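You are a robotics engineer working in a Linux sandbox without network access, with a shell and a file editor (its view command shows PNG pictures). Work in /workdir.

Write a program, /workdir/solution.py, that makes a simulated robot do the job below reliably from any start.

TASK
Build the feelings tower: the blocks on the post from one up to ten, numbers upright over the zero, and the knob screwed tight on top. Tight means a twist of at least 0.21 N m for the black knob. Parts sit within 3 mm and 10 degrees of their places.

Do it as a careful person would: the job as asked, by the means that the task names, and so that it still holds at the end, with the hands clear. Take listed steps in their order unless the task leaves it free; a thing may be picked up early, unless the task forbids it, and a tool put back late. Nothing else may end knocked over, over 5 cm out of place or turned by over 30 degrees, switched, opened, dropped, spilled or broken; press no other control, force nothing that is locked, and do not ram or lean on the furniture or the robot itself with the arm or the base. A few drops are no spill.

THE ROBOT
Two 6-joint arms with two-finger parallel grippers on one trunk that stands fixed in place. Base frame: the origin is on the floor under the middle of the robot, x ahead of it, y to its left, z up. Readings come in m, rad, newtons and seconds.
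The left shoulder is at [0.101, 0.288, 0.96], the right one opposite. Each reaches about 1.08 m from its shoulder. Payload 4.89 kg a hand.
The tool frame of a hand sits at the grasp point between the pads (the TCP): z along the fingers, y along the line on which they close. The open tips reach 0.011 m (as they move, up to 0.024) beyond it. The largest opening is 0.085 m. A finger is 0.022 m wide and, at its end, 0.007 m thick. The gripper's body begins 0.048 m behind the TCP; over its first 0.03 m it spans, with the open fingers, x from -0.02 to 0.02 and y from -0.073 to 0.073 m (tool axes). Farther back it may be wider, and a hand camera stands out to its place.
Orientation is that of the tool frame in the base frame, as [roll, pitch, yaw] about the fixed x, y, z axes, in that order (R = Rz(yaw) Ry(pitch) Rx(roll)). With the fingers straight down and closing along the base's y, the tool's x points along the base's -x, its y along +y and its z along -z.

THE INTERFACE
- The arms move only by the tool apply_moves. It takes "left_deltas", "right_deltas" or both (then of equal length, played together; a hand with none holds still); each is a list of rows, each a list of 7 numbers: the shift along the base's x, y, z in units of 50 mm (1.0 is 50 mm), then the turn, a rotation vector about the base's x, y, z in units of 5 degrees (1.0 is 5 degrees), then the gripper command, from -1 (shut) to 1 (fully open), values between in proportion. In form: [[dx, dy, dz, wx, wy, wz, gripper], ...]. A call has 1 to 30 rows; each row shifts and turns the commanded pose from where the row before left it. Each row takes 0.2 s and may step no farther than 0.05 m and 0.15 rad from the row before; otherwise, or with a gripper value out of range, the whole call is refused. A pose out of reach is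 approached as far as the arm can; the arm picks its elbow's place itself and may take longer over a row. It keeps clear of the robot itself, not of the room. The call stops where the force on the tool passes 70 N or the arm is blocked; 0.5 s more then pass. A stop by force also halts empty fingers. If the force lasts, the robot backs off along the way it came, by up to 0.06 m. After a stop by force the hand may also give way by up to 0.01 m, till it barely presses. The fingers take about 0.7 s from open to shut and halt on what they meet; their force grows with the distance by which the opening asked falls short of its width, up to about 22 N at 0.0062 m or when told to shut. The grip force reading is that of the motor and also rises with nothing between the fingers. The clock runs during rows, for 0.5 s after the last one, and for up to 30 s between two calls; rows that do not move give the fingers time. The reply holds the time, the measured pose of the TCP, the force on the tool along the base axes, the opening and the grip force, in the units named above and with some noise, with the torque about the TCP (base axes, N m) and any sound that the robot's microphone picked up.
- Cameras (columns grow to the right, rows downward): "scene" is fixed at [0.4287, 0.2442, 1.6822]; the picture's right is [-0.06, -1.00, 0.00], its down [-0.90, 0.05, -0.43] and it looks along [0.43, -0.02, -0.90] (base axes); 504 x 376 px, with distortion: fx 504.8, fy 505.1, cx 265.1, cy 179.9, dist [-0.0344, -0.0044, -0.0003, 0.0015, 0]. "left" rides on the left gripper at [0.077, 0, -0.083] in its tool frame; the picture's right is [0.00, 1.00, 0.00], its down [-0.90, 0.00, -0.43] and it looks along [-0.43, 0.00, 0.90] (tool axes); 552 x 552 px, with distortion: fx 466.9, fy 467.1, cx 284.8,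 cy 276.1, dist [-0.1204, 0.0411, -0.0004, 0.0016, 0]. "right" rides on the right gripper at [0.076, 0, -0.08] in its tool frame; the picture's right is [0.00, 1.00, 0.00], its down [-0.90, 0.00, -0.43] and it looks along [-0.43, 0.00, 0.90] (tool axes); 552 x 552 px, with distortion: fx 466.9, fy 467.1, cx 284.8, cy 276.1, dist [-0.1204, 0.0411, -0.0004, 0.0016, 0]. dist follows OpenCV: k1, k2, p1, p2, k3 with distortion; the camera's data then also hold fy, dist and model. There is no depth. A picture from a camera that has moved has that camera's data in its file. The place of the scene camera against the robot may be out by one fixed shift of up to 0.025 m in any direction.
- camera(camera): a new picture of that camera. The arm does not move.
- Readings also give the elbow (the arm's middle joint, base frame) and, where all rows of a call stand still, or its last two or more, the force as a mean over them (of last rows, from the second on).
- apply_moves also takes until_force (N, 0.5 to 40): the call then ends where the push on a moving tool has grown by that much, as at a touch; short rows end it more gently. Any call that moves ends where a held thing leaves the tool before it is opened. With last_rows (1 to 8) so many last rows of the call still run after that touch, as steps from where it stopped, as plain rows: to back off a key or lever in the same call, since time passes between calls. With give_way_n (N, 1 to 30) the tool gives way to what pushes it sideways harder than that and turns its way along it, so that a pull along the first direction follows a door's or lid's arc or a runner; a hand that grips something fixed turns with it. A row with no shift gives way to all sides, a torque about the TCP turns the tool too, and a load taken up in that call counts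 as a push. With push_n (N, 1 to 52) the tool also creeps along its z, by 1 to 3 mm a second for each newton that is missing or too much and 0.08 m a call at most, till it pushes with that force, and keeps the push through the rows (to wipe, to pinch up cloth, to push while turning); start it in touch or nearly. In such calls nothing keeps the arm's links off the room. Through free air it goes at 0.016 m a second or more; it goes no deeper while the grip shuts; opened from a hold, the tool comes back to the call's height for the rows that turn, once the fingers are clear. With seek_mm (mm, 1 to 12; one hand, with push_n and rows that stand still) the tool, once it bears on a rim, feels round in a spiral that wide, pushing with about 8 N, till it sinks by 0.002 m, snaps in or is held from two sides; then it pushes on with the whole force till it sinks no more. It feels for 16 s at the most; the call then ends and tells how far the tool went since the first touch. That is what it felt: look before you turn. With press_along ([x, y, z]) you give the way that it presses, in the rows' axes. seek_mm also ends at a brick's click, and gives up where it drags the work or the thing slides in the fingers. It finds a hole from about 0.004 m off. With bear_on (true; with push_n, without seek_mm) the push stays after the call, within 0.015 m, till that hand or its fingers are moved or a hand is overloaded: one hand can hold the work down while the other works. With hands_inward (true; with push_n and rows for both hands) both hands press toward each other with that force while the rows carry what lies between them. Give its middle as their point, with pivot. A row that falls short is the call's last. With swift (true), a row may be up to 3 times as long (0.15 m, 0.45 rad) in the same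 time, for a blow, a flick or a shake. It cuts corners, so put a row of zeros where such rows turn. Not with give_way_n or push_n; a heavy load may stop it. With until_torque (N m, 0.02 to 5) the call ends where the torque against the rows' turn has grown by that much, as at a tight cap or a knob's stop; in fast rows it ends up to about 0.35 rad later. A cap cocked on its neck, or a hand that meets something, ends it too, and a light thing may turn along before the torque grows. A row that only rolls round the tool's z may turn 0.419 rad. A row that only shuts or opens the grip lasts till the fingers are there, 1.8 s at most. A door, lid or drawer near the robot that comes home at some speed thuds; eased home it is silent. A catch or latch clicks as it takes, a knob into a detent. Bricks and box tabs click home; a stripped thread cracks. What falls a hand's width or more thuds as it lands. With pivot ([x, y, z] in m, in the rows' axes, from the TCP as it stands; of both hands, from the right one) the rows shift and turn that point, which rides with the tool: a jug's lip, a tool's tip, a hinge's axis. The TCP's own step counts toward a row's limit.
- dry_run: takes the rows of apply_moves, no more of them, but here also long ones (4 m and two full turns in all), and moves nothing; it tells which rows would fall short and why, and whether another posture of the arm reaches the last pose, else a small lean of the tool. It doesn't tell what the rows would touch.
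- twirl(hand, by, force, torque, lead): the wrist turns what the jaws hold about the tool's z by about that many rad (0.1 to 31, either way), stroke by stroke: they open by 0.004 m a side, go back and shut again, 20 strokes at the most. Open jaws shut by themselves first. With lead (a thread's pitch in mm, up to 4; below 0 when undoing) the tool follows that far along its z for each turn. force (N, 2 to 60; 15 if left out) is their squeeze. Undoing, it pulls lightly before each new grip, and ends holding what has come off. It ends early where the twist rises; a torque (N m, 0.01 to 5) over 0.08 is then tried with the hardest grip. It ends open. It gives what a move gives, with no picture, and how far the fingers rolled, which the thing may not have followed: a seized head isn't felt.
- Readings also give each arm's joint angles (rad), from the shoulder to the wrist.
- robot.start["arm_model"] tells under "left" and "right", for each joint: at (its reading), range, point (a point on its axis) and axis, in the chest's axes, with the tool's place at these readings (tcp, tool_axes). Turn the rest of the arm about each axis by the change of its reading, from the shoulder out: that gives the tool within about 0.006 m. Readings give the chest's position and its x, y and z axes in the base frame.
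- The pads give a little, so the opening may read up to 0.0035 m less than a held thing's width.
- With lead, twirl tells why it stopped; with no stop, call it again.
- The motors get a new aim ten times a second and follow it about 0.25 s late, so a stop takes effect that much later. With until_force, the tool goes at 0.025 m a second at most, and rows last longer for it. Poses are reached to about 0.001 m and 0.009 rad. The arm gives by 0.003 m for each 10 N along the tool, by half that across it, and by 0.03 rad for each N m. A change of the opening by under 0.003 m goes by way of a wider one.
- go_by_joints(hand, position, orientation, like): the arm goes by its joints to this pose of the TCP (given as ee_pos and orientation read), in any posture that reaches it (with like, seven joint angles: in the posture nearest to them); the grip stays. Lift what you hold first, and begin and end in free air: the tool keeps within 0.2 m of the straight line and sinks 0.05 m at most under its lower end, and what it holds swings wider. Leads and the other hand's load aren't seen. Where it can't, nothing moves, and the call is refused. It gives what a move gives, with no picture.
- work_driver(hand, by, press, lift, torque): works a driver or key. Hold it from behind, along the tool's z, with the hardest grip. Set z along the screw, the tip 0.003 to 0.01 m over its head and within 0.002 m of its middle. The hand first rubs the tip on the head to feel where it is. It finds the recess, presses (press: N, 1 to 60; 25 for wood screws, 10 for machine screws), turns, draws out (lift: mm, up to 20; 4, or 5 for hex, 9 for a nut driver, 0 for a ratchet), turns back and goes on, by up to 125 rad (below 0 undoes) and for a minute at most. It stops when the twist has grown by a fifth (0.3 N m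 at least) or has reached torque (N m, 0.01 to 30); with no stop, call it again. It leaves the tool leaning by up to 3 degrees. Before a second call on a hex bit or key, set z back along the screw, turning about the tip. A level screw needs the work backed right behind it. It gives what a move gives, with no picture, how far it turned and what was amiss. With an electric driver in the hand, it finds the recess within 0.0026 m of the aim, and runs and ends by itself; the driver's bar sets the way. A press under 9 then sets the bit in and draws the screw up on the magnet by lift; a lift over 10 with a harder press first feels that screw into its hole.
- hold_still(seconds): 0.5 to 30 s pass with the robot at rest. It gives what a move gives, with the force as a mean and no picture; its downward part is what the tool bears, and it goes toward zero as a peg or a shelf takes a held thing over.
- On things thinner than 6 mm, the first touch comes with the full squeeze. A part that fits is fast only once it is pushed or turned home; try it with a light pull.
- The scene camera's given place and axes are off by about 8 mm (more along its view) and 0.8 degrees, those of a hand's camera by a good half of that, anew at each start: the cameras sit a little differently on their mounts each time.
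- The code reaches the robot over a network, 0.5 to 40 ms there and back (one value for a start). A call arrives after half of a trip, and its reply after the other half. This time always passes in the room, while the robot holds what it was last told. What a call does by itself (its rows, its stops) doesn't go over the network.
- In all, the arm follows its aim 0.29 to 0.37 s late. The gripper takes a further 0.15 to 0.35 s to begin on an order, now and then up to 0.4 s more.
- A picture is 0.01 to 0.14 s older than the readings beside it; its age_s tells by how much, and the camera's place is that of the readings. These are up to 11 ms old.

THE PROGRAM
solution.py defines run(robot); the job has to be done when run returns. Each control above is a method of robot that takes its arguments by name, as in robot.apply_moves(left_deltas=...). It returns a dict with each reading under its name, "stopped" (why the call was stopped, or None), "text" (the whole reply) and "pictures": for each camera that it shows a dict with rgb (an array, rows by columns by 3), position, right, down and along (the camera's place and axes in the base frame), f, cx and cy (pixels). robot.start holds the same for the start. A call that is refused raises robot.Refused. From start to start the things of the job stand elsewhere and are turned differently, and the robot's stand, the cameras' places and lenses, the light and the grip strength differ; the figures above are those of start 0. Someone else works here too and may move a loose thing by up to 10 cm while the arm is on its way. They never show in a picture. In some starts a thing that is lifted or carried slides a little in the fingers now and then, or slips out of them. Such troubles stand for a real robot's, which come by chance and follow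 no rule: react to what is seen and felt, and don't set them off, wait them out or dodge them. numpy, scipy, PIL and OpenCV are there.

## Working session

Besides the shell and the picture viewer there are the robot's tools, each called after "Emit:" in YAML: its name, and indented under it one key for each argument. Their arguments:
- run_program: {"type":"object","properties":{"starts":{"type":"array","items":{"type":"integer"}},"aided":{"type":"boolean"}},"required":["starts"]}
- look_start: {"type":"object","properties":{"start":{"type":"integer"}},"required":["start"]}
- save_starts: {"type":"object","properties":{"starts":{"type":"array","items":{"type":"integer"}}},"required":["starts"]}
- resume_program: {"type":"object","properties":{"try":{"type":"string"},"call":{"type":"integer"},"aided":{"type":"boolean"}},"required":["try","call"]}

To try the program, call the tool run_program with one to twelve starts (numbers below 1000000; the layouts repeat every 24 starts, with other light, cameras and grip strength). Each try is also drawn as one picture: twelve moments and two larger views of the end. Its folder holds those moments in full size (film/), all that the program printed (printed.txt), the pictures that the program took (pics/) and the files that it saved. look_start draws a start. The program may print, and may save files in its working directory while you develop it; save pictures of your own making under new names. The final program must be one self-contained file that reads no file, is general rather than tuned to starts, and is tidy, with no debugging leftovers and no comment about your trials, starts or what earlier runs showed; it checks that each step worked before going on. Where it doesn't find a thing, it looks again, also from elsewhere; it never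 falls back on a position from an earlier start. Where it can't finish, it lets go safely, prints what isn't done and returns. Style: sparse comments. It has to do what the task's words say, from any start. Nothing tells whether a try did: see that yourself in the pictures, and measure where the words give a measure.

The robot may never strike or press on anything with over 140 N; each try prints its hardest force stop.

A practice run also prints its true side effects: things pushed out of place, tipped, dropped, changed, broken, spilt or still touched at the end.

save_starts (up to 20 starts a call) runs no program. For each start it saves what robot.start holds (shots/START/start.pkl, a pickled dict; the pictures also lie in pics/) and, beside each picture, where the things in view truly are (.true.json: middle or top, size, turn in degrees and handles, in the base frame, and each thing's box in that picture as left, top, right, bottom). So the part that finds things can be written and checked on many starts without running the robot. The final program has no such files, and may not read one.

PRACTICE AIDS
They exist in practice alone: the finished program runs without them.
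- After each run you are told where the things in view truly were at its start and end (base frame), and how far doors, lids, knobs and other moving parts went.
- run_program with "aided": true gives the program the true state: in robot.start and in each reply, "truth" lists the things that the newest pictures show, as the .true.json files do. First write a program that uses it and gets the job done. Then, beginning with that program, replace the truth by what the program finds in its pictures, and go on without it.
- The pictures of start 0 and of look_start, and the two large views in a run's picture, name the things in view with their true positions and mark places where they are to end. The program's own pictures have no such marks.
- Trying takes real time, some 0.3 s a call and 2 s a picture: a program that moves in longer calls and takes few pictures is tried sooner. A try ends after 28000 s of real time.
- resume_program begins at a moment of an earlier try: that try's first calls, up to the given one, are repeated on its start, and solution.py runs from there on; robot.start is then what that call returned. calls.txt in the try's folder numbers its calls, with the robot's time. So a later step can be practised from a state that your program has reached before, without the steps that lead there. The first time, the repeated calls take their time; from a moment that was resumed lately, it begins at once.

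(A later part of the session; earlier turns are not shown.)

```bash
cd /workdir; cat src/c_plan.py
```

```text
# ---------------------------------------------------------------- planning
# A pose is (x, y, z, azimuth, tilt, lean): the fingers tilt from straight down toward the
# azimuth, and without lean they close along a level line.

UPPER_ARM, FOREARM, WRIST_SIDE, WRIST_LINK, HAND_LENGTH = 0.425, 0.392, 0.134, 0.100, 0.242
STRETCH_LIMIT, ROLL_LIMIT = 0.812, 163 * DEG
CAMERA_PLACE, CAMERA_ALONG = np.array([0.077, 0, -0.083]), np.array([-0.43, 0, 0.9])
METRIC = np.array([1, 1, 1, 0.12, 0.25, 0.25])
MOUNTING_TILTS = np.array([38, 35, 43]) * DEG
OTHER_TILTS = np.array([0, 8, -8, 16, -16, 24, -24, 31, -31, 40, -40, 50, -50]) * DEG
AWKWARD_TILTS = np.r_[OTHER_TILTS, np.array([45, -56, -61]) * DEG]
WIDEST, FINGER_ROOM, LOOK_HEIGHT = 0.085, 0.016, 0.06


def tool_axes(poses):
    angles = np.asarray(poses)[..., 3:]
    (cos, level, even), (sin, tilt, lean) = np.moveaxis([np.cos(angles), np.sin(angles)], -1, 1)
    x = np.stack([-cos * level, -sin * level, -tilt], -1)
    y = np.stack([-sin, cos, 0 * cos], -1)
    z = np.stack([cos * tilt, sin * tilt, -level], -1)
    even, lean = even[..., None], lean[..., None]
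    return np.stack([x, even * y + lean * z, even * z - lean * y], -1)


def aimed(azimuth, tilt):
    return tool_axes([0, 0, 0, azimuth, tilt, 0])


def shifted(poses, shift):
    return poses + np.r_[shift, 0, 0, 0]


def raised(poses, height):
    return shifted(poses, height * UP)


def withdrawn(pose):
    return shifted(pose, -0.075 * tool_axes(pose)[:, 2])


def stood_back(pose):
    return shifted(pose, -(0.09 if pose[4] > 0.2 else 0.03) * heading(pose[3]))


def between(start, end, step):
    count = int(np.linalg.norm((end - start) * METRIC) / step) + 2
    return start + np.linspace(0, 1, count)[:, None] * (end - start)


def tip_reach(opening):
    """How far the fingertips stand beyond the TCP."""
    return np.sqrt(0.0572 ** 2 - (opening / 2 - 0.0049) ** 2) - 0.0325


def hand_balls(opening):
    """The gripper and its camera as rows of (x, y, z, radius) in tool axes."""
    tip, pad = tip_reach(opening), opening / 2
    knuckle = min(0.045 + 0.32 * pad, 0.055)
    half = [(x, pad + 0.004, tip - 0.004, 0.0045) for x in (-0.007, 0.007)]
    half += [(x, pad + 0.006, tip - back, 0.0075) for x in (-0.005, 0.005) for back in (0.014, 0.026)]
    half += [(x, y, z, 0.015) for x in (-0.006, 0.006)
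             for y, z in (((pad + 0.017 + knuckle) / 2, tip / 2 - 0.064), (knuckle, -0.078))]
    half += [(0, pad + 0.007, tip - 0.04, 0.011), (0, pad + 0.017, tip - 0.05, 0.015),
             (0, 0.022, -0.07, 0.024), (0.079, 0.006, -0.092, 0.013), (0.085, 0.006, -0.104, 0.013),
             (-0.05, 0.008, -0.092, 0.009)]
    middle = [(0, 0, -0.07, 0.024), (0.055, 0, -0.105, 0.018), (-0.036, 0, -0.1, 0.023)]
    middle += [(0, 0, z, 0.041) for z in (-0.11, -0.135, -0.16, -0.19)]
    return np.vstack([half, np.array(half) * [1, -1, 1, 1], middle])


class Arm:
    def __init__(self, start, hand):
        self.side = 1 if hand == "left" else -1
        self.swell = 0.0
        self.base = (np.array(start["chest position"])
                     + np.array(start["arm_model"][hand]["point"][0]) @ np.array(start["chest axes"]))

    def bearing(self, points):
        """The azimuth of the arm's plane when its wrist is at these points."""
        x, y = points[..., 0] - self.base[0], points[..., 1] - self.base[1]
        return np.arctan2(y, x) + self.side * np.arcsin(WRIST_SIDE / np.maximum(np.hypot(x, y), 0.2))

    def unwound(self, poses):
        """The poses with their azimuths within the wrist's range."""
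        poses = np.array(poses, float)
        bearing = self.bearing(poses[..., :3] - HAND_LENGTH * tool_axes(poses)[..., 2])
        poses[..., 3] = bearing + wrap(poses[..., 3] - bearing)
        return poses

    def pose_of(self, position, axes):
        angles = [np.arctan2(-axes[..., 1, 0], -axes[..., 0, 0]), np.arcsin(-axes[..., 2, 0]),
                  np.arctan2(-axes[..., 2, 1], -axes[..., 2, 2])]
        return self.unwound(np.concatenate([position, np.stack(angles, -1)], -1))

    def balls(self, poses, hand):
        """Centres and radii of balls that cover hand and arm, and which poses are in reach."""
        axes = tool_axes(poses)
        along = axes[..., 2]
        wrist = poses[:, :3] - HAND_LENGTH * along
        bearing = self.bearing(wrist)
        ahead = np.stack([np.cos(bearing), np.sin(bearing), 0 * bearing], 1)
        left = np.cross(UP, ahead)
        link = np.cross(along, left)
        link /= np.linalg.norm(link, axis=1, keepdims=True)
        knee, out = wrist - WRIST_LINK * link, self.side * left
        end = knee + WRIST_SIDE * out
        far, high = ((end - self.base) * ahead).sum(1), end[:, 2] - self.base[2]
        stretch = np.hypot(far, high)
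        bend = (UPPER_ARM ** 2 + stretch ** 2 - FOREARM ** 2) / (2 * UPPER_ARM * stretch)
        slope = np.arctan2(high, far) + np.arccos(np.clip(bend, -1, 1))
        elbow = self.base + UPPER_ARM * (np.cos(slope)[:, None] * ahead + np.sin(slope)[:, None] * UP)
        caps = [wrist - 0.02 * along, knee - 0.02 * link, end + 0.02 * out]
        joints = [wrist + 0.01 * along, *(knee + k * link for k in (0.005, 0.035, 0.065)),
                  *(end - k * out for k in (0.106, 0.076, 0.046))]
        forearm = [end + k * (elbow - end) - 0.007 * out for k in (0, 0.1, 0.2, 0.3, 0.4, 0.52, 0.66, 0.82, 1)]
        centres = np.hstack([poses[:, None, :3] + hand[:, :3] @ axes.transpose(0, 2, 1),
                             np.stack(caps + joints + forearm, 1)])
        radii = np.r_[hand[:, 3], np.repeat([0.049, 0.043, 0.064], [len(caps), len(joints), len(forearm)]) + self.swell]
        reached = ((stretch < STRETCH_LIMIT) & (far > 0.2) & (along[:, 2] < -0.4)
                   & (np.abs(poses[:, 3] - bearing) < ROLL_LIMIT))
        return centres, radii, reached


class Hold:
    """Where a part sits in the hand once the pads have squared it up."""

    def __init__(self, part, position, axes):
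        self.part = part.at((part.centre - position) @ axes, axes.T @ part.axes)
        self.width, square = 2 * KNOB_RADIUS, 1.0
        if part.is_block:
            index = np.abs(self.part.axes[1]).argmax()
            across = self.part.axes[:, index] * np.sign(self.part.axes[1, index])
            self.part.axes = Rotation.align_vectors([[0, 1, 0]], [across])[0].as_matrix() @ self.part.axes
            self.width, square = 2 * part.half[index], min(across[1], 1.0)
        self.span = (self.width + 0.022 * np.sqrt(1 - square ** 2)) / square
        self.opening = min(self.span + FINGER_ROOM, WIDEST)

    def placed(self, pose):
        axes = tool_axes(pose)
        return self.part.at(pose[:3] + axes @ self.part.centre, axes @ self.part.axes)

    def balls(self):
        grid = np.array(list(itertools.product((-1, 0, 1), (-1, 0, 1), (0,))))
        return np.c_[self.part.to_base(grid * (self.part.half - 0.007)), np.full(9, 0.009)]

    def pose_for(self, face, centre, azimuth):
        """The pose that puts the part's centre there, with that face (own axes) on top."""
        up = self.part.axes @ face
        tilt = np.arctan2(-up[0], -up[2])
        return np.r_[centre - aimed(azimuth, tilt) @ self.part.centre, azimuth, tilt, 0]


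class Scene:
    """What is known of the table."""

    def __init__(self):
        self.table = 0.73
        self.loose = {}
        self.stacked = 0
        self.unseen = []
        self.stand = self.speaker = self.sheet = self.wall = None

    def seat(self, name):
        """The part at its place in the tower."""
        height = STUD_TOP if name == "knob" else BASE_TOP + BLOCK_HEIGHT * (name - 0.5)
        return Part(name).at([*self.stand.centre[:2], self.table + height], self.stand.axes)

    def post(self):
        centre = [*self.stand.centre[:2], self.table + (BASE_TOP + STUD_TOP) / 2]
        return Box(centre, self.stand.axes, (POST_WIDTH, POST_WIDTH, STUD_TOP - BASE_TOP))

    def tower(self):
        return [self.post(), *map(self.seat, range(1, self.stacked + 1))] if self.stand else []

    def perches(self, name):
        """Where a part may stay that was let go over the post: at its seat or caught on top."""
        if name == "stand":
            return []
        seat = self.seat(name)
        height = POST_TOP + seat.half[2] if seat.is_block else STUD_TOP + THREAD_TRAVEL
        return [seat, seat.at([*seat.centre[:2], self.table + height])]

    def free_corner(self):
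        """The least x and y over which a part is carried: well on the table and off the sound desk."""
        return np.array([0.66, self.speaker.centre[1] + 0.1])

    def has_place_for(self, part):
        """Whether the part can be where it seems to be."""
        solid = [self.sheet, self.speaker] + [self.stand, *self.tower()[1:]] * (part.name != "stand")
        return (part.centre[0] > 0.59 and part.centre[1] < self.wall
                and part.centre[2] - part.rise() > self.table - 0.003
                and all(box.distance(part.centre) > part.half.min() - 0.003 for box in solid if box))

    def things(self, with_tower=True):
        """Everything that can hide a part."""
        return [box for box in (*self.loose.values(), self.stand, self.speaker, *self.tower() * with_tower) if box]

    def obstacles(self, without=None):
        """Pairs of a box and the distance to keep from it."""
        def upright(x, y, height):
            return Box([np.mean(x), np.mean(y), self.table], np.eye(3), (np.ptp(x), np.ptp(y), 2 * height))

        pairs = [(part, 0.003) for name, part in self.loose.items() if name != without]
        pairs += [(box, 0.0 if i else 0.004) for i, box in enumerate(self.tower())]
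        pairs += [(self.stand, 0.001), (self.sheet, 0.006), *((box, 0.0) for box in self.unseen)]
        if self.wall:
            door_handle = Box([0.425, self.wall, 1.01], np.eye(3), (0.19, 0.084, 0.15))
            pairs += [(upright((-1, 2), (self.wall + 0.005, 2), 2), 0.012), (door_handle, 0.008)]
        if self.speaker:
            # The sound desk: speaker, decks and speaker in a row, their card behind, the plugs in front.
            x, y, _ = self.speaker.centre
            pairs += [(self.speaker, 0.005), (upright((x - 0.035, x + 0.055), (-1, y - 0.05), 0.08), 0.01),
                      (upright((x - 0.035, x + 0.055), (-1, y - 0.4), SPEAKER_SIZE[2]), 0.005),
                      (leaning_card([x + 0.133, y - 0.3, self.table], 0), 0.006),
                      (upright((x - 0.22, x), (-1, y - 0.058), 0.016), 0.003)]
            pairs += [(upright((row - 0.009, row + 0.009), (-1, y + 0.017), 0.016), 0.003)
                      for row in (x - 0.177, x - 0.109)]
        return [pair for pair in pairs if pair[0]]

    def grid(self, xs, right, left, step):
        """Points of the table from right of the speaker's middle to left short of the wall."""
        ys = np.arange(self.speaker.centre[1] + right, self.wall - left, step)
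        return np.array(list(itertools.product(np.arange(*xs, step), ys, [self.table + 0.01])))


class Planner:
    """Plans for one arm in the scene as it is now, leaving out the part that is being handled."""

    def __init__(self, scene, arm, without=None, other_arm=None):
        self.scene, self.arm, self.other_arm = scene, arm, other_arm
        boxes, self.margins = zip(*scene.obstacles(without))
        self.halves = np.array([box.half for box in boxes])
        self.turns = np.hstack([box.axes for box in boxes])
        self.middles = np.array([box.centre @ box.axes for box in boxes])

    def distance(self, points):
        """From each point to the nearest obstacle, less its margin."""
        over = np.abs((points @ self.turns).reshape(points.shape[:-1] + (-1, 3)) - self.middles) - self.halves
        outside = np.maximum(over, 0)
        apart = np.sqrt((outside * outside).sum(-1)) + np.minimum(over.max(-1), 0)
        return (apart - self.margins).min(-1)

    def room(self, poses, opening, hold=None, floor=-0.012):
        """The clearance to spare at each pose, below zero where it cannot be taken."""
        hand = hand_balls(opening)
        if hold:
            hand = np.vstack([hand, hold.balls()])
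        centres, radii, reached = self.arm.balls(np.atleast_2d(poses), hand)
        room = np.full(len(reached), -1.0)
        for done in range(0, reached.sum(), 60):
            i = np.flatnonzero(reached)[done:done + 60]
            height = centres[i, :, 2] - self.scene.table
            apart = np.minimum(self.distance(centres[i]), height - np.where(radii > 0.01, max(floor, 0.004), floor))
            if self.other_arm:
                to_arm = cdist(centres[i].reshape(-1, 3), self.other_arm[0]) - self.other_arm[1] - 0.015
                apart = np.minimum(apart, to_arm.min(1).reshape(apart.shape))
            room[i] = (apart - radii).min(1)
        return room

    def column_room(self, poses, opening, height=LOOK_HEIGHT):
        """The clearance on the way down to each pose from that height above it."""
        columns = np.concatenate([raised(poses, h) for h in np.linspace(0, height, 4)])
        return self.room(columns, opening).reshape(4, -1).min(0)

    def route(self, start, goal, opening, hold=None):
        """Corners of a short free path, or None."""
        ends = np.array([start, goal])
        tight = self.room(ends, opening, hold, 0.012) - 0.001
        if tight[1] < -0.5:
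            return None
        tight = tight.clip(min=-0.02)

        def free(poses):
            apart = np.linalg.norm((poses[:, None] - ends) * METRIC, axis=2)
            wanted = np.maximum((tight + slope * apart).min(1), np.minimum(0.3 * apart.min(1) - 0.02, 0))
            wanted = wanted.clip(max=0.025 if slope > 0.1 else 0.012)
            return (self.room(poses, opening, hold, 0.012) > wanted) | (apart[:, 0] < 0.015)

        for slope, count in ((0.2, 80), (0.05, 200), (0.0, 400)):
            if free(between(start, goal, 0.012)).all():
                return [goal]
            nodes = self._waypoints(start, goal, count)
            if hold:
                nodes[:, :2] = nodes[:, :2].clip(min=np.minimum(ends[:, :2].min(0), self.scene.free_corner()))
            nodes = np.vstack([ends, nodes[free(nodes)]])
            apart = cdist(nodes * METRIC, nodes * METRIC)
            queue, paths = [(0.0, 0.0, 0, 0)], {}
            for _ in range(6 * count):
                if not queue:
                    break
                _, length, node, parent = heapq.heappop(queue)
                if node in paths or (node and not free(between(nodes[parent], nodes[node], 0.012)).all()):
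                    continue
                paths[node] = paths[parent] + [nodes[node]] if node else []
                if node == 1:
                    return paths[node]
                for other in np.r_[1, np.argsort(apart[node] + 0.6 * apart[1])[:25]]:
                    so_far = length + apart[node, other] + 0.02
                    heapq.heappush(queue, (so_far + 1.3 * apart[other, 1], so_far, other, node))
        return None

    def _waypoints(self, start, goal, count):
        top = self.scene.table + STUD_TOP + 0.06
        near = [raised(shifted(end, -back * tool_axes(end)[:, 2]), lift) for end in (start, goal)
                for back in (0, 0.05, 0.1) for lift in (0.01, 0.06, max(top - end[2], 0.03))]
        loose = start + RANDOM.uniform(size=(count, 6)) * (goal - start)
        loose += RANDOM.normal(size=(count, 6)) * [0.06, 0.06, 0, 0.4, 0.2, 0]
        loose[:, 2] = RANDOM.uniform(min(start[2], goal[2]), max(start[2], goal[2], top) + 0.05, count)
        return np.vstack([near, loose])

    def view(self, start, points, weights, opening, hold=None, earlier=()):
        """A free pose from which the camera sees most of the points, or None."""
        count = 500
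        targets = points[RANDOM.choice(len(points), count, p=weights / weights.sum())]
        poses = np.zeros((count, 6))
        poses[:, 3] = self.arm.bearing(targets) + RANDOM.uniform(-150, 150, count) * DEG
        poses[:, 4] = RANDOM.uniform(-35, 30, count) * DEG
        axes = tool_axes(poses)
        ray = CAMERA_ALONG + RANDOM.uniform([-0.1, -0.25, 0], [0.3, 0.25, 0], (count, 3))
        sight = CAMERA_PLACE + ray * RANDOM.uniform(0.2, 0.4, (count, 1))
        poses[:, :3] = targets - np.einsum("nij,nj->ni", axes, sight)
        free = self.room(poses, opening, hold, 0.03) > 0.02
        if hold:
            free &= (poses[:, :2] > self.scene.free_corner()).all(1)
        tall = [box for box in (self.scene.speaker, self.scene.sheet, *self.scene.tower()) if box]
        best = (0.0, None)
        for pose, turned in list(zip(poses[free], axes[free]))[:120]:
            eye = pose[:3] + turned @ CAMERA_PLACE
            local = (points - eye) @ turned
            depth = local @ CAMERA_ALONG
            down = local @ np.cross(CAMERA_ALONG, [0, 1, 0])
            seen = ((np.abs(local[:, 1]) < 0.46 * depth) & (down > -0.46 * depth)
                    & (down < (0.0 if hold else 0.15) * depth) & (depth < 0.45))
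            for box in tall:
                seen[seen] = ~box.hides(eye, points[seen], 0.006)
            value = weights @ seen / weights.sum() * (1 - 0.4 * np.linalg.norm((pose - start) * METRIC))
            value *= min([1.0] + [0.3 + 6 * np.linalg.norm(eye - other) for other in earlier])
            best = max(best, (value, pose), key=first)
        return best[1]

    def closing_lines(self, part):
        """The lines along which the fingers can close squarely on the part."""
        if part.is_block:
            lines = [axis for axis in part.axes.T if abs(axis[2]) < 0.65]
        elif abs(part.axes[2, 2]) > 0.9:
            lines = [heading(self.arm.bearing(part.centre) + angle) for angle in np.arange(0, 180, 15) * DEG]
        else:
            lines = [unit(np.cross(UP, part.axes[:, 2]))]
        return [sign * line for line in lines for sign in (1, -1)]

    def grasp_poses(self, part, line, tilts, slides):
        """Poses that close along the line, the fingertips at the part's centre or deeper where there is room."""
        level = unit(np.cross(line, UP))
        down = np.cross(line, level)
        along = np.cos(tilts)[:, None] * down + np.sin(tilts)[:, None] * level
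        axes = np.stack([np.cross(line, along), np.broadcast_to(line, along.shape), along], -1)
        hold = Hold(part, part.centre, axes[0])
        spare = part.rise() - 0.002 - np.abs(axes[:, 2, :2]) @ [0.011, hold.opening / 2 + 0.007]
        deepest = 0.0 if part.axes[2, 2] < 0.9 else 0.008 if part.is_block else 0.0055
        depth = np.minimum(spare / -along[:, 2], deepest) - tip_reach(min(hold.width, WIDEST))
        poses = self.arm.pose_of(part.centre + depth[:, None] * along, axes)
        return np.concatenate([shifted(poses, slide * level) for slide in slides]), hold

    def grasps(self, part, tilts, skews=(0.0,), slides=(0.0,)):
        """Free grasps of a lying part as (pose, hold), the easiest first."""
        found = []
        for line, skew in itertools.product(self.closing_lines(part), skews):
            poses, hold = self.grasp_poses(part, yawed(skew) @ line, np.array(tilts), slides)
            if hold.span < WIDEST - 0.008:
                rooms = self.column_room(poses, hold.opening)
                ease = (np.abs(poses[:, 3] - self.arm.bearing(part.centre)) + 3 * np.abs(poses[:, 4] - tilts[0])
                        + 5 * abs(skew) + 100 * np.abs(slides).repeat(len(tilts)))
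                found += zip((rooms.clip(max=0.012) - 0.002 * ease)[rooms > 0], poses[rooms > 0])
        found.sort(key=first, reverse=True)
        return [(pose, Hold(part, pose[:3], tool_axes(pose))) for _, pose in found[:40]]

    def mounting(self, hold, tilts=(0.0,)):
        """The poses that seat the held part in the tower and that hold it over the post, or None.

        There has to be room also with the hand tilted further by each of the tilts."""
        seat = self.scene.seat(hold.part.name)
        if abs(hold.part.axes[1, 2]) > 0.3:
            return None
        closing = seat.axes @ hold.part.axes[1]
        azimuth = np.arctan2(-closing[0], closing[1]) if seat.is_block else self.arm.bearing(seat.centre)
        pose = self.arm.unwound(hold.pose_for(UP, seat.centre, azimuth))
        if not (25 * DEG < pose[4] < 55 * DEG if seat.is_block else abs(pose[4]) < 3 * DEG):
            return None
        hover = raised(pose, self.scene.table + STUD_TOP + 0.008 + seat.half[2] - seat.centre[2])
        poses = [between(stood_back(hover), hover, 0.03)]
        if seat.is_block:
            poses += [between(pose, hover, 0.03), between(pose, withdrawn(pose), 0.03)]
        poses = np.vstack([leg + [0, 0, 0, 0, tilt, 0] for leg in poses for tilt in tilts])
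        return (pose, hover) if self.room(poses, hold.opening).min() > -0.001 else None

    def direct_grasp(self, part):
        """The best grasp with which the part can go straight into the tower, or None."""
        if part.axes[2, 2] < 0.9:
            return None
        grasps = self.grasps(part, MOUNTING_TILTS if part.is_block else [0.0])
        return next((grasp for grasp in grasps if self.mounting(grasp[1], (-4 * DEG, 4 * DEG))), None)

    def best_grasp(self, part):
        """A grasp that leads to the tower, at once or by way of laying the part down anew."""
        direct = self.direct_grasp(part)
        if direct:
            return direct
        grasps = self.grasps(part, OTHER_TILTS)
        if not grasps and part.is_block:
            grasps = self.grasps(part, AWKWARD_TILTS, np.arange(-21, 22, 7) * DEG, (0.0, -0.008, 0.008))
        if part.axes[2, 2] > 0.9:
            grasps = grasps[:8]
        plan = grasps and self.laying([hold for _, hold in grasps], part.centre)
        return grasps[plan[0]] if plan else None

    def spots(self, part, near):
        """Places on the table where the part can lie in any turn, the nearest first."""
        spots = self.scene.grid((0.67, 0.92), 0.1, 0.09, 0.02)
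        room = self.distance(spots) - np.linalg.norm(part.half)
        cost = np.linalg.norm(spots[:, :2] - near[:2], axis=1) - 2 * np.minimum(room, 0.035)
        chosen = []
        for i in np.argsort(cost):
            if room[i] > 0.008 and all(np.linalg.norm(spots[i] - other) > 0.045 for other in chosen):
                chosen.append(spots[i])
        return chosen

    def laying(self, holds, near):
        """(Index of a hold, pose) that lays the part down a step nearer to the tower, or None.

        Best is face up and ready for a direct grasp; next, on its side with its face to the arm."""
        part, middle, ready = holds[0].part, np.array([0.7, self.scene.stand.centre[1]]), {}
        for aim, spots in (("ready", self.spots(part, near)[:16]), ("facing", self.spots(part, middle)[:8]),
                           ("any", self.spots(part, middle))):
            for spot, (index, hold) in itertools.product(spots, enumerate(holds)):
                for pose in self._laying_poses(hold, spot, aim):
                    laid = hold.placed(pose)
                    key = (*spot, round(laid.yaw / DEG) * part.is_block)
                    if aim == "ready" and key not in ready:
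                        ready[key] = self.direct_grasp(laid)
                    if (aim == "any" or aim == "ready" and ready[key]
                            or aim == "facing" and laid.axes[:, 2] @ heading(self.arm.bearing(spot)) < -0.9):
                        return index, pose
        return None

    def _laying_poses(self, hold, spot, aim):
        across = hold.part.axes[1]
        side = np.cross(np.eye(3)[np.abs(across).argmax()] if hold.part.is_block else across, UP)
        sides = [sign * side / np.linalg.norm(side) for sign in (1, -1)] if abs(across[2]) < 0.3 else []
        if aim == "any" and not sides:
            sides = [sign * axis for axis in np.eye(3)[:2] for sign in (1, -1)]
        upright = -hold.part.axes[2, 2] > np.cos(54 * DEG)
        faces = {"ready": [UP], "facing": [] if upright else sides, "any": [UP, *sides, -UP]}[aim]
        for face in faces:
            up = hold.part.axes @ face
            if abs(up[1]) < 0.3 and -up[2] > np.cos(64 * DEG):
                centre = np.r_[spot[:2], self.scene.table + (hold.part.shape @ face).max()]
                offsets = sorted(np.arange(-160, 161, 20) * DEG, key=abs)
                poses = self.arm.unwound([hold.pose_for(face, centre, self.arm.bearing(spot) + k) for k in offsets])
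                yield from poses[self.column_room(poses, hold.opening) > 0.004]

    def shifts(self, part):
        """Straight moves that take a cornered part to where it can be grasped, the best first."""
        options = []
        for length, angle in itertools.product((0.04, 0.06, 0.08, 0.1, 0.13), np.arange(0, 360, 15) * DEG):
            shift = length * heading(angle)
            moved = part.at(part.centre + shift)
            swept = np.array([part.to_base(part.shape) + k * shift for k in (0.1, 0.4, 0.7, 1)])
            gaps = self.distance(swept)
            if moved.centre[0] > 0.66 and gaps.min() > min(gaps[0].min(), 0.004) - 0.001:
                turned = [moved.at(moved.centre, yawed(a * DEG) @ part.axes) for a in (-15, 0, 15)]
                ways = [len(self.grasps(other, OTHER_TILTS)) for other in turned]
                options += [(min(*ways, 3) + 0.1 * min(sum(ways), 12) - 15 * length, shift)] * any(ways)
        return [shift for _, shift in sorted(options, key=first, reverse=True)]

    def stroke(self, part, shift, on_top):
        """(Room, start, end) of the roomiest stroke with which the shut fingers shift the part.

        They push it from behind, or draw it by its top."""
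        way = unit(shift)
        corners = np.array([(x, y, tip_reach(0)) for x in (-0.009, 0.009) for y in (-0.004, 0.004)])
        behind = part.centre - ((part.shape @ part.axes.T @ way).max() + 0.016) * way
        middle = part.centre + (part.rise() - 0.002) * UP if on_top else behind + (0.007 - part.rise()) * UP
        limits = np.array([160 * DEG, 62 * DEG, (10 if on_top else 50) * DEG, 0.009, 0.009])
        with_part = self if on_top else Planner(self.scene, self.arm, None, self.other_arm)
        stroke = shift if on_top else shift + 0.008 * way
        tries = RANDOM.uniform(-1, 1, (2500, 5))
        for spread in (0.2, 0.15, 0.1, 0.07, 0.05, 0.03, 0):
            values = tries * limits
            poses = np.c_[middle + values[:, 3:] @ [way, np.cross(UP, way)], values[:, :3]]
            poses[:, 3] += self.arm.bearing(part.centre)
            tips = corners @ tool_axes(poses).transpose(0, 2, 1)
            poses[:, :3] -= tips[np.arange(len(tips)), tips[..., 2].argmin(1)]
            room = with_part.room(poses, 0.0)
            order = np.argsort(-room)[:200]
            for move in (0.025 * UP, stroke / 2, stroke, stroke + 0.025 * UP):
                room[order] = np.minimum(room[order], self.room(shifted(poses[order], move), 0.0))
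            value = room.clip(max=0.008) - 0.0006 * np.abs(tries[:, 1:]).sum(1)
            order = order[np.argsort(-value[order])[:20]]
            near = tries[order].repeat(12, 0) + RANDOM.normal(0, spread, (240, 5)) * [0.4, 1, 1, 3, 3]
            tries = np.vstack([tries[order], near.clip(-1, 1)])
        return room[order[0]], poses[order[0]], shifted(poses[order[0]], stroke)
```

```bash
cd /workdir; cat src/d_hand.py
```

```text
# ---------------------------------------------------------------- moving

class Hand:
    """One arm of the robot. Every move starts from the measured pose, so errors do not add up."""

    def __init__(self, robot, name):
        self.robot, self.name = robot, name
        self.arm = Arm(robot.start, name)
        self.reply = robot.start
        self.opening = WIDEST
        self.hold = None
        self.leant = False

    def read(self, key):
        return np.array(self.reply[f"{self.name}_{key}"])

    @property
    def pose(self):
        return self.arm.pose_of(self.read("ee_pos"), Rotation.from_euler("xyz", self.read("orientation")).as_matrix())

    @property
    def width(self):
        return float(self.read("grip_width"))

    def balls(self):
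        centres, radii, _ = self.arm.balls(self.pose[None], hand_balls(self.width))
        return centres[0, radii > 0.01], radii[radii > 0.01]

    def fingers(self):
        pose, axes = self.pose, tool_axes(self.pose)
        return [Box(pose[:3] + axes @ [0, side * (self.width / 2 + 0.016), tip_reach(self.width) - 0.048],
                    axes, (0.03, 0.032, 0.1)) for side in (-1, 1)]

    def fingertips(self):
        pose, axes = self.pose, tool_axes(self.pose)
        return [Box(pose[:3] + axes @ [0, side * (self.width / 2 + 0.004), tip_reach(self.width)], axes, [0.008] * 3)
                for side in (-1, 1)]

    def row(self, start=None, end=None):
        grip = np.clip(2 * self.opening / WIDEST - 1, -1, 1)
        if start is None:
            return [0.0] * 6 + [float(grip)]
        twist = turn_of(tool_axes(end) @ tool_axes(start).T)
        return np.r_[(end - start)[:3] / 0.05, twist / (5 * DEG), grip].tolist()

    def play(self, rows, **options):
        """Runs the rows; tells whether they ran to their end."""
        for done in range(0, len(rows), 30):
            self.reply = self.robot.apply_moves(**{f"{self.name}_deltas": rows[done:done + 30]}, **options)
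            self.leant |= "leant on" in self.reply["text"]
            if self.hold and self.width < self.hold.width - 0.008:
                raise Slipped(self.hold.part)
            if self.reply["stopped"]:
                return False
        return True

    def move(self, *corners, step=0.04, **options):
        rows, here, self.leant = [], self.pose, False
        for corner in corners:
            change = corner - here
            count = int(max(np.linalg.norm(change[:3]) / step, np.abs(change[3:]).sum() / 0.135)) + 1
            path = here + np.linspace(0, 1, count + 1)[:, None] * change
            rows += [self.row(*pair) for pair in zip(path, path[1:])] + [self.row()]
            here = corner
        return self.play(rows, **options)

    def back_off(self, corners):
        """Goes back to the corner of the path that the hand passed last."""
        off = [np.linalg.norm((between(*leg, 0.01) - self.pose) * METRIC, axis=1).min()
               for leg in zip(corners, corners[1:])]
        self.move(corners[np.argmin(off)])

    def feel(self, goal, force):
        """Moves slowly till the goal or a touch; tells whether it touched."""
        return not self.move(goal, step=0.01, until_force=force)

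    def settle(self, goal, tolerance=0.0006):
        for _ in range(3):
            if np.linalg.norm((goal - self.pose) * [1, 1, 0.5, 0.04, 0.04, 0.04]) > tolerance:
                self.move(goal)

    def grip(self, opening):
        self.opening = opening
        self.play([self.row()])

    def force(self):
        self.play([self.row()] * 3)
        return self.read("mean force")

    def twirl(self, angle, torque):
        """Turns the knob on its thread; tells whether the twist rose to the torque."""
        lead = float(1000 * THREAD_LEAD * np.sign(angle))
        self.reply = self.robot.twirl(hand=self.name, by=angle, force=15, torque=torque, lead=lead)
        self.opening = self.width
        return "torque asked for" in (self.reply["stopped"] or "")
```

```bash
cd /workdir; sed -n 1,330p src/e_job.py
```

```text
# ---------------------------------------------------------------- the job

BLOCKS = range(1, 11)
LEFT_REST, RIGHT_REST = np.array([(0.62, 0.35, 1.1, 0, 0, 0), (0.48, -0.33, 1.1, 0, 0, 0)])
SURVEY = np.array([(0.70, 0.35, 1.08, 0, 0, 0), (0.80, 0.34, 1.03, 90, 0, 0), (0.80, 0.03, 1.03, 90, 0, 0),
                   (0.74, 0.00, 1.07, 0, 0, 0), (0.68, 0.17, 1.00, 0, 25, 0),
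                   (0.80, 0.20, 1.03, -90, 10, 0)]) * [1, 1, 1, DEG, DEG, DEG]
STARTING_TORQUE, TIGHT_TORQUE, UNHELD_TORQUE = 0.15, 0.34, 0.24


class Job:
    """The left hand does the work and the looking; the right one helps out."""

    def __init__(self, robot):
        self.robot = robot
        self.hand, self.helper = Hand(robot, "left"), Hand(robot, "right")
        self.scene = Scene()
        self.mount, self.gain = np.zeros(6), np.ones(3)
        self.tracks = {}
        self.unmoved = set()
        self.doubted = set()
        self.pictures = {}
        self.last_seen = {}
        self.latest = None
        self.knob_fell = False
        self.tight = False

    def planner(self, without=None, hand=None):
        hand, other = (self.helper, self.hand) if hand is self.helper else (self.hand, self.helper)
        return Planner(self.scene, hand.arm, without, other.balls())

    def travel(self, goal, opening=None, hand=None):
        """Takes a hand to the goal by a free path."""
        hand = hand or self.hand
        if opening is not None:
            hand.opening = opening
        for _ in range(3):
            start = hand.pose
            path = self.planner(hand=hand).route(start, goal, hand.hold.width if hand.hold else hand.opening, hand.hold)
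            if path is None:
                raise Retry("there is no free path")
            ended = hand.move(*path, step=0.03 if hand.hold else 0.04)
            if hand.leant:
                hand.arm.swell += 0.005
                hand.back_off([start, *path])
            elif ended and np.linalg.norm(hand.pose[:3] - goal[:3]) < 0.01:
                return
        raise Retry("the hand did not get there")

    # ------------------------------------------------------------ looking

    def snap(self):
        hand = self.hand
        data = self.robot.camera(camera=hand.name)["pictures"][hand.name]
        held = [hand.hold.placed(hand.pose)] if hand.hold else []
        self.latest = Picture(data, self.mount, self.gain, hand.fingers() + held)
        return self.latest

    def look(self):
        """Takes a picture and notes which of the parts are no longer where they were."""
        picture = self.snap()
        for part in filter(None, (*self.scene.loose.values(), self.scene.stand)):
            sighting = Sighting(part, picture, 4, self.scene.things())
            if sighting.in_view > 0.7 and sighting.expected > 20 and len(sighting.points) < 0.25 * sighting.expected:
                self.doubted.add(part.name)
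        for name in self.doubted - {"knob", "stand"}:
            self.detect(name, [picture])
        return picture

    def known(self, name):
        return self.scene.stand if name == "stand" else self.scene.loose.get(name)

    def note(self, part, pictures):
        """Takes a part's new place into the scene."""
        if part.name == "stand":
            self.scene.stand = part
        else:
            self.scene.loose[part.name] = part
        self.last_seen[part.name] = part.centre
        self.pictures[part.name] = list(pictures)
        self.doubted.discard(part.name)
        self.unmoved.discard(part.name)

    def others(self, name):
        """What may hide the part."""
        things = self.scene.things(name != "stand" or name not in self.doubted)
        return [box for box in things if box is not self.known(name)]

    def fitted(self, parts, pictures, freedom=ON_TABLE, reaches=(8, 4, 2)):
        """Fits each of the guesses to the pictures: (share, how much of it they show, part), the best first."""
        found = []
        for part in parts if freedom is FREE else filter(self.scene.has_place_for, parts):
            share, sightings = fit(part, pictures, freedom, reaches, self.others(part.name))
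            views = sum(sighting.in_view for sighting in sightings)
            if views > 0.55 and self.scene.has_place_for(part):
                found.append((share, views, part))
        return sorted(found, key=lambda result: -result[0] - 0.05 * min(result[1], 3))

    def candidates(self, name, picture):
        """Poses in which the picture may show the part: on any side, on the table or on the stand's base."""
        scene = self.scene
        parts = guesses(name, picture, scene.table, any_side=True)
        if name != "stand":
            parts += [part for part in guesses(name, picture, scene.table + BASE_TOP, any_side=True)
                      if scene.stand.distance(part.centre) < part.rise() + 0.001]
        return parts

    def detect(self, name, pictures):
        """Looks for the part lying flat on the table in these pictures and notes it; tells whether it was found."""
        parts = [part for picture in pictures for part in guesses(name, picture, self.scene.table)]
        for share, views, part in self.fitted(parts, pictures):
            if share > 0.58 and views > 1.3 if name == "knob" else share > 0.66:
                self.note(part, pictures)
                return True
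        return False

    def survey(self):
        """Looks the table over, calibrates the hand's camera on the parts and finds the room."""
        scene, pictures = self.scene, []
        self.helper.move(RIGHT_REST)
        for shift in ([0, 0, 0], [-0.06, 0, 0.07]):
            for pose in shifted(SURVEY, shift):
                self.hand.move(pose, pose)
                pictures.append(self.snap())
            self.gain = white_gain([picture.raw for picture in pictures])
            for picture in pictures:
                picture.balance(self.gain)
            tracks = list(filter(None, (track_of(name, pictures, scene.table) for name in (*BLOCKS, "stand"))))
            if len(tracks) >= 4:
                break
        else:
            raise GiveUp("too few of the tower's parts are in sight")
        scene.table = calibrate(self.mount, scene.table, tracks)
        scene.wall, scene.sheet = find_wall(pictures, scene.table), find_sheet(pictures, scene.table)
        scene.speaker = find_speaker(pictures, scene.table)
        for part, _ in tracks:
            self.note(part, pictures)
        for reach in (3, 2):
            for part, kept in tracks:
                sightings = [Sighting(part, picture, reach, scene.things()) for picture in pictures]
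                kept[:] = [s for s in sightings if s.in_view > 0.3 and s.hits(part) > 0.5 * s.expected]
            scene.table = calibrate(self.mount, scene.table, tracks)
        self.tracks = {part.name: (part.at(part.centre), sightings) for part, sightings in tracks}
        self.unmoved = set(self.tracks) - {"stand"}
        for name in ("stand", *BLOCKS, "knob"):
            if not self.known(name) and not self.detect(name, pictures):
                self.doubted.add(name)

    def recalibrate(self, name, picture):
        """Adds a close view of a block that still lies as in the survey to the calibration."""
        scene, (surveyed, sightings) = self.scene, self.tracks[name]
        part = surveyed.at(surveyed.centre)
        share, close = fit(part, [picture], reaches=(6, 3, 2), others=self.others(name))
        if share > 0.7 and part.offset(surveyed) < 0.0015:
            sightings += close
            rise = calibrate(self.mount, scene.table, list(self.tracks.values())) - scene.table
            scene.table += rise
            for part in (*scene.loose.values(), scene.stand):
                part.centre[2] += rise

    def view(self, points, weights, pictures):
        """Moves to a view of the points other than those of the pictures and looks; None if there is none."""
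        hand = self.hand
        opening = hand.hold.width if hand.hold else WIDEST
        pose = self.planner().view(hand.pose, points, weights, opening, hand.hold, [seen.eye for seen in pictures])
        if pose is None:
            return None
        self.travel(pose, None if hand.hold else WIDEST)
        return self.look()

    def view_part(self, part, pictures):
        return self.view(part.to_base(part.shape), np.ones(len(part.shape)), pictures)

    def search(self, name):
        """Looks from view to view, outward from where the part was last seen, till it is found."""
        scene, pictures, misses = self.scene, [], []
        scene.loose.pop(name, None)
        cells = scene.grid((0.6, 1.1), -0.15, 0.005, 0.025)
        cells = cells[(scene.sheet.distance(cells) > 0.01) & (scene.speaker.distance(cells) > 0.01)]
        cells = np.vstack([cells, *(part.to_base(CORNERS * part.half) for part in scene.perches(name))])
        weights = np.exp(-np.linalg.norm(cells - self.last_seen.get(name, cells.mean(0)), axis=1) / 0.08)
        for attempt in range(16):
            picture = self.view(cells, weights, pictures) if attempt else self.look()
            if picture is None:
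                continue
            pictures.append(picture)
            weights[picture.shows(cells, scene.things(), 30)] *= 0.2
            parts = self.candidates(name, picture) + scene.perches(name)
            for share, _, part in self.fitted(parts, [picture])[:2]:
                if share > 0.25 and sum(np.linalg.norm(part.centre - miss) < 0.02 for miss in misses) < 2:
                    if self.examine(part, picture):
                        return
                    misses.append(part.centre)
        raise GiveUp(f"{Part(name)} is nowhere to be seen")

    def examine(self, guess, picture):
        """Looks at what may be the part from more sides and notes it in whatever pose it has, if it is."""
        name, table, pictures = guess.name, self.scene.table, [picture]
        sure, enough = (0.72, 0.55) if name == "knob" else (0.85, 0.66)
        found = []
        for _ in range(2):
            pictures += filter(None, [self.view_part(guess, pictures)])
            parts = [guess.at(guess.centre), *self.candidates(name, pictures[-1])]
            found = [(share, part) for share, views, part in self.fitted(parts, pictures) if views > 1.3]
            if found and found[0][0] > sure:
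                break
        else:
            if name != "stand":
                parts = [guess.at(guess.centre), *tumbled(guess, pictures, table)]
                results = self.fitted(parts, pictures, FREE, (16, 8, 4, 2))
                found += [(share - 0.08, part) for share, views, part in results if views > 1.3]
        share, part = max(found, key=first, default=(0.0, None))
        if share > enough:
            self.note(part, pictures)
        return share > enough

    def locate(self, name):
        """The part as it lies, with the side that carries its print made sure of."""
        if name in self.doubted:
            self.search(name)
        for _ in range(4):
            part, pictures = self.known(name), self.pictures[name]
            if name == "knob" or not pictures or read_print(part, pictures, self.scene.things()) > 0.45:
                break
            picture = self.view_part(part, pictures)
            if picture and not self.confirm(name, picture):
                raise Retry(f"{part} is not where it was")
        return self.known(name)

    def confirm(self, name, picture):
        """Measures the part anew near its known place; tells whether it was there."""
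        if name in self.unmoved:
            self.recalibrate(name, picture)
        old, others = self.known(name), self.others(name)
        earlier, freedom = ([], ON_TABLE) if old.lies_flat() else (self.pictures[name][-3:], FREE)
        for reaches in ((6, 3, 2), (16, 8, 4, 2)):
            part = old.at(old.centre)
            fit(part, [*earlier, picture], freedom, reaches, others)
            sighting = Sighting(part, picture, 2, others)
            if sighting.in_view > 0.3 and sighting.hits(part) > (0.4 if name == "knob" else 0.6) * sighting.expected:
                self.note(part, (self.pictures[name][-6:] if part.offset(old) < 0.002 else earlier) + [picture])
                return True
        self.doubted.add(name)
        return False

    def inspect(self):
        """Measures how the held part sits in the fingers; tells whether it was made out there."""
        hand = self.hand
        picture = self.look()
        pose, blockers, picture.blockers = hand.pose, picture.blockers, []
        axes, expected = tool_axes(pose), hand.hold.placed(pose)
        if expected.is_block:
            freedom = np.c_[FREE[:, :3], np.r_[0, 0, 0, axes[:, 1]]]
        else:
            # One picture hardly tells how far off the round knob is, but it can only have slid downward.
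            freedom = np.c_[FREE[:, 2], np.r_[axes[:, 1], 0, 0, 0]]
        enough = 0.62 if expected.is_block else 0.4
        tries = [(0, (14, 7, 3, 3)), (0, (40, 20, 10, 5, 3)), (0.4, (30, 15, 7, 3)), (-0.4, (30, 15, 7, 3))]
        share, best = 0.0, expected
        for pitch, reaches in tries[:4 if expected.is_block else 2]:
            for picture.glare in (0.55, 0.0) * int(share < enough):
                part = expected.at(expected.centre, turn(pitch * axes[:, 1]) @ expected.axes)
                share, best = max((share, best), (fit(part, [picture], freedom, reaches)[0], part), key=first)
        seen = share > enough - 0.2
        if seen and best.is_block:
            turned = best.at(best.centre)
            best = turned if read_print(turned, [picture]) > 0.6 else best
        if seen:
            hand.hold = Hold(best, pose[:3], axes)
        picture.blockers = blockers[:-1] + [hand.hold.placed(pose)]
        return seen

    def seated(self, name):
        """Whether a look shows the block at its place in the tower, the right way round."""
        picture, seat, part = self.look(), self.scene.seat(name), self.scene.seat(name)
        share, sightings = fit(part, [picture], FREE[:, [2, 5]], (8, 4, 3))
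        if share < 0.4 or sightings[0].in_view < 0.4 or abs(part.centre[2] - seat.centre[2]) > 0.003:
            return False
        return read_print(part, [picture], [self.scene.post()]) < 0.6 or part.offset(seat) < 0.01

    # ------------------------------------------------------------ handling

    def approach(self, name, pose, opening):
        """Brings the open fingers over the grasp and looks closely; returns the corrected grasp."""
        hand, part = self.hand, self.known(name)
        before = part.at(part.centre)
        self.travel(raised(pose, LOOK_HEIGHT), opening)
        picture = self.look()
        if self.known(name) is part and not self.confirm(name, picture):
            self.detect(name, [picture])
        if name in self.doubted:
            raise Retry(f"{part} is not where it was")
        part = self.locate(name)
        turned = turn_of(part.axes @ before.axes.T) if part.is_block else np.cross(before.axes[:, 2], part.axes[:, 2])
        pose = hand.arm.pose_of(part.centre + turn(turned) @ (pose[:3] - before.centre), turn(turned) @ tool_axes(pose))
        if (np.linalg.norm(part.centre - before.centre) > 0.004 or np.linalg.norm(turned) > 6 * DEG
                or self.planner(name).column_room(pose[None], opening) < -0.0005):
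            raise Retry(f"{part} lies otherwise than thought")
        if np.linalg.norm(hand.pose[:3] - pose[:3]) > 1.2 * LOOK_HEIGHT:
            self.travel(raised(pose, LOOK_HEIGHT), opening)
        return pose

    def descend(self, name, pose):
        """Lowers the open fingers round the part, or comes up again from what is in their way."""
        hand, scene, part = self.hand, self.scene, self.known(name)
        stopped = (hand.feel(raised(pose, 0.035), 8) or hand.leant
                   or hand.feel(pose, 6) and hand.pose[2] > pose[2] + 0.004)
        if hand.leant:
            hand.arm.swell += 0.005
        elif not stopped:
            return hand.settle(pose, 0.0012)
        tips = hand.fingertips()
        hand.move(raised(pose, LOOK_HEIGHT))
        doubted, self.doubted = self.doubted | {name}, self.doubted | set(scene.loose)
        self.look()
        self.doubted &= doubted
        if name not in self.doubted and np.linalg.norm(self.known(name).centre - part.centre) < 0.003:
            scene.unseen += tips
        raise Retry(f"the hand met something on its way down to {part}")

    def pick(self, part):
        """Takes the part in a grasp that leads to the tower, or brings it nearer to one."""
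        hand, scene, name = self.hand, self.scene, part.name
        grasp = self.planner(name).best_grasp(part)
        if grasp is None:
            return self.coax(part)
        width, opening = grasp[1].width, grasp[1].opening
        pose = self.approach(name, grasp[0], opening)
```

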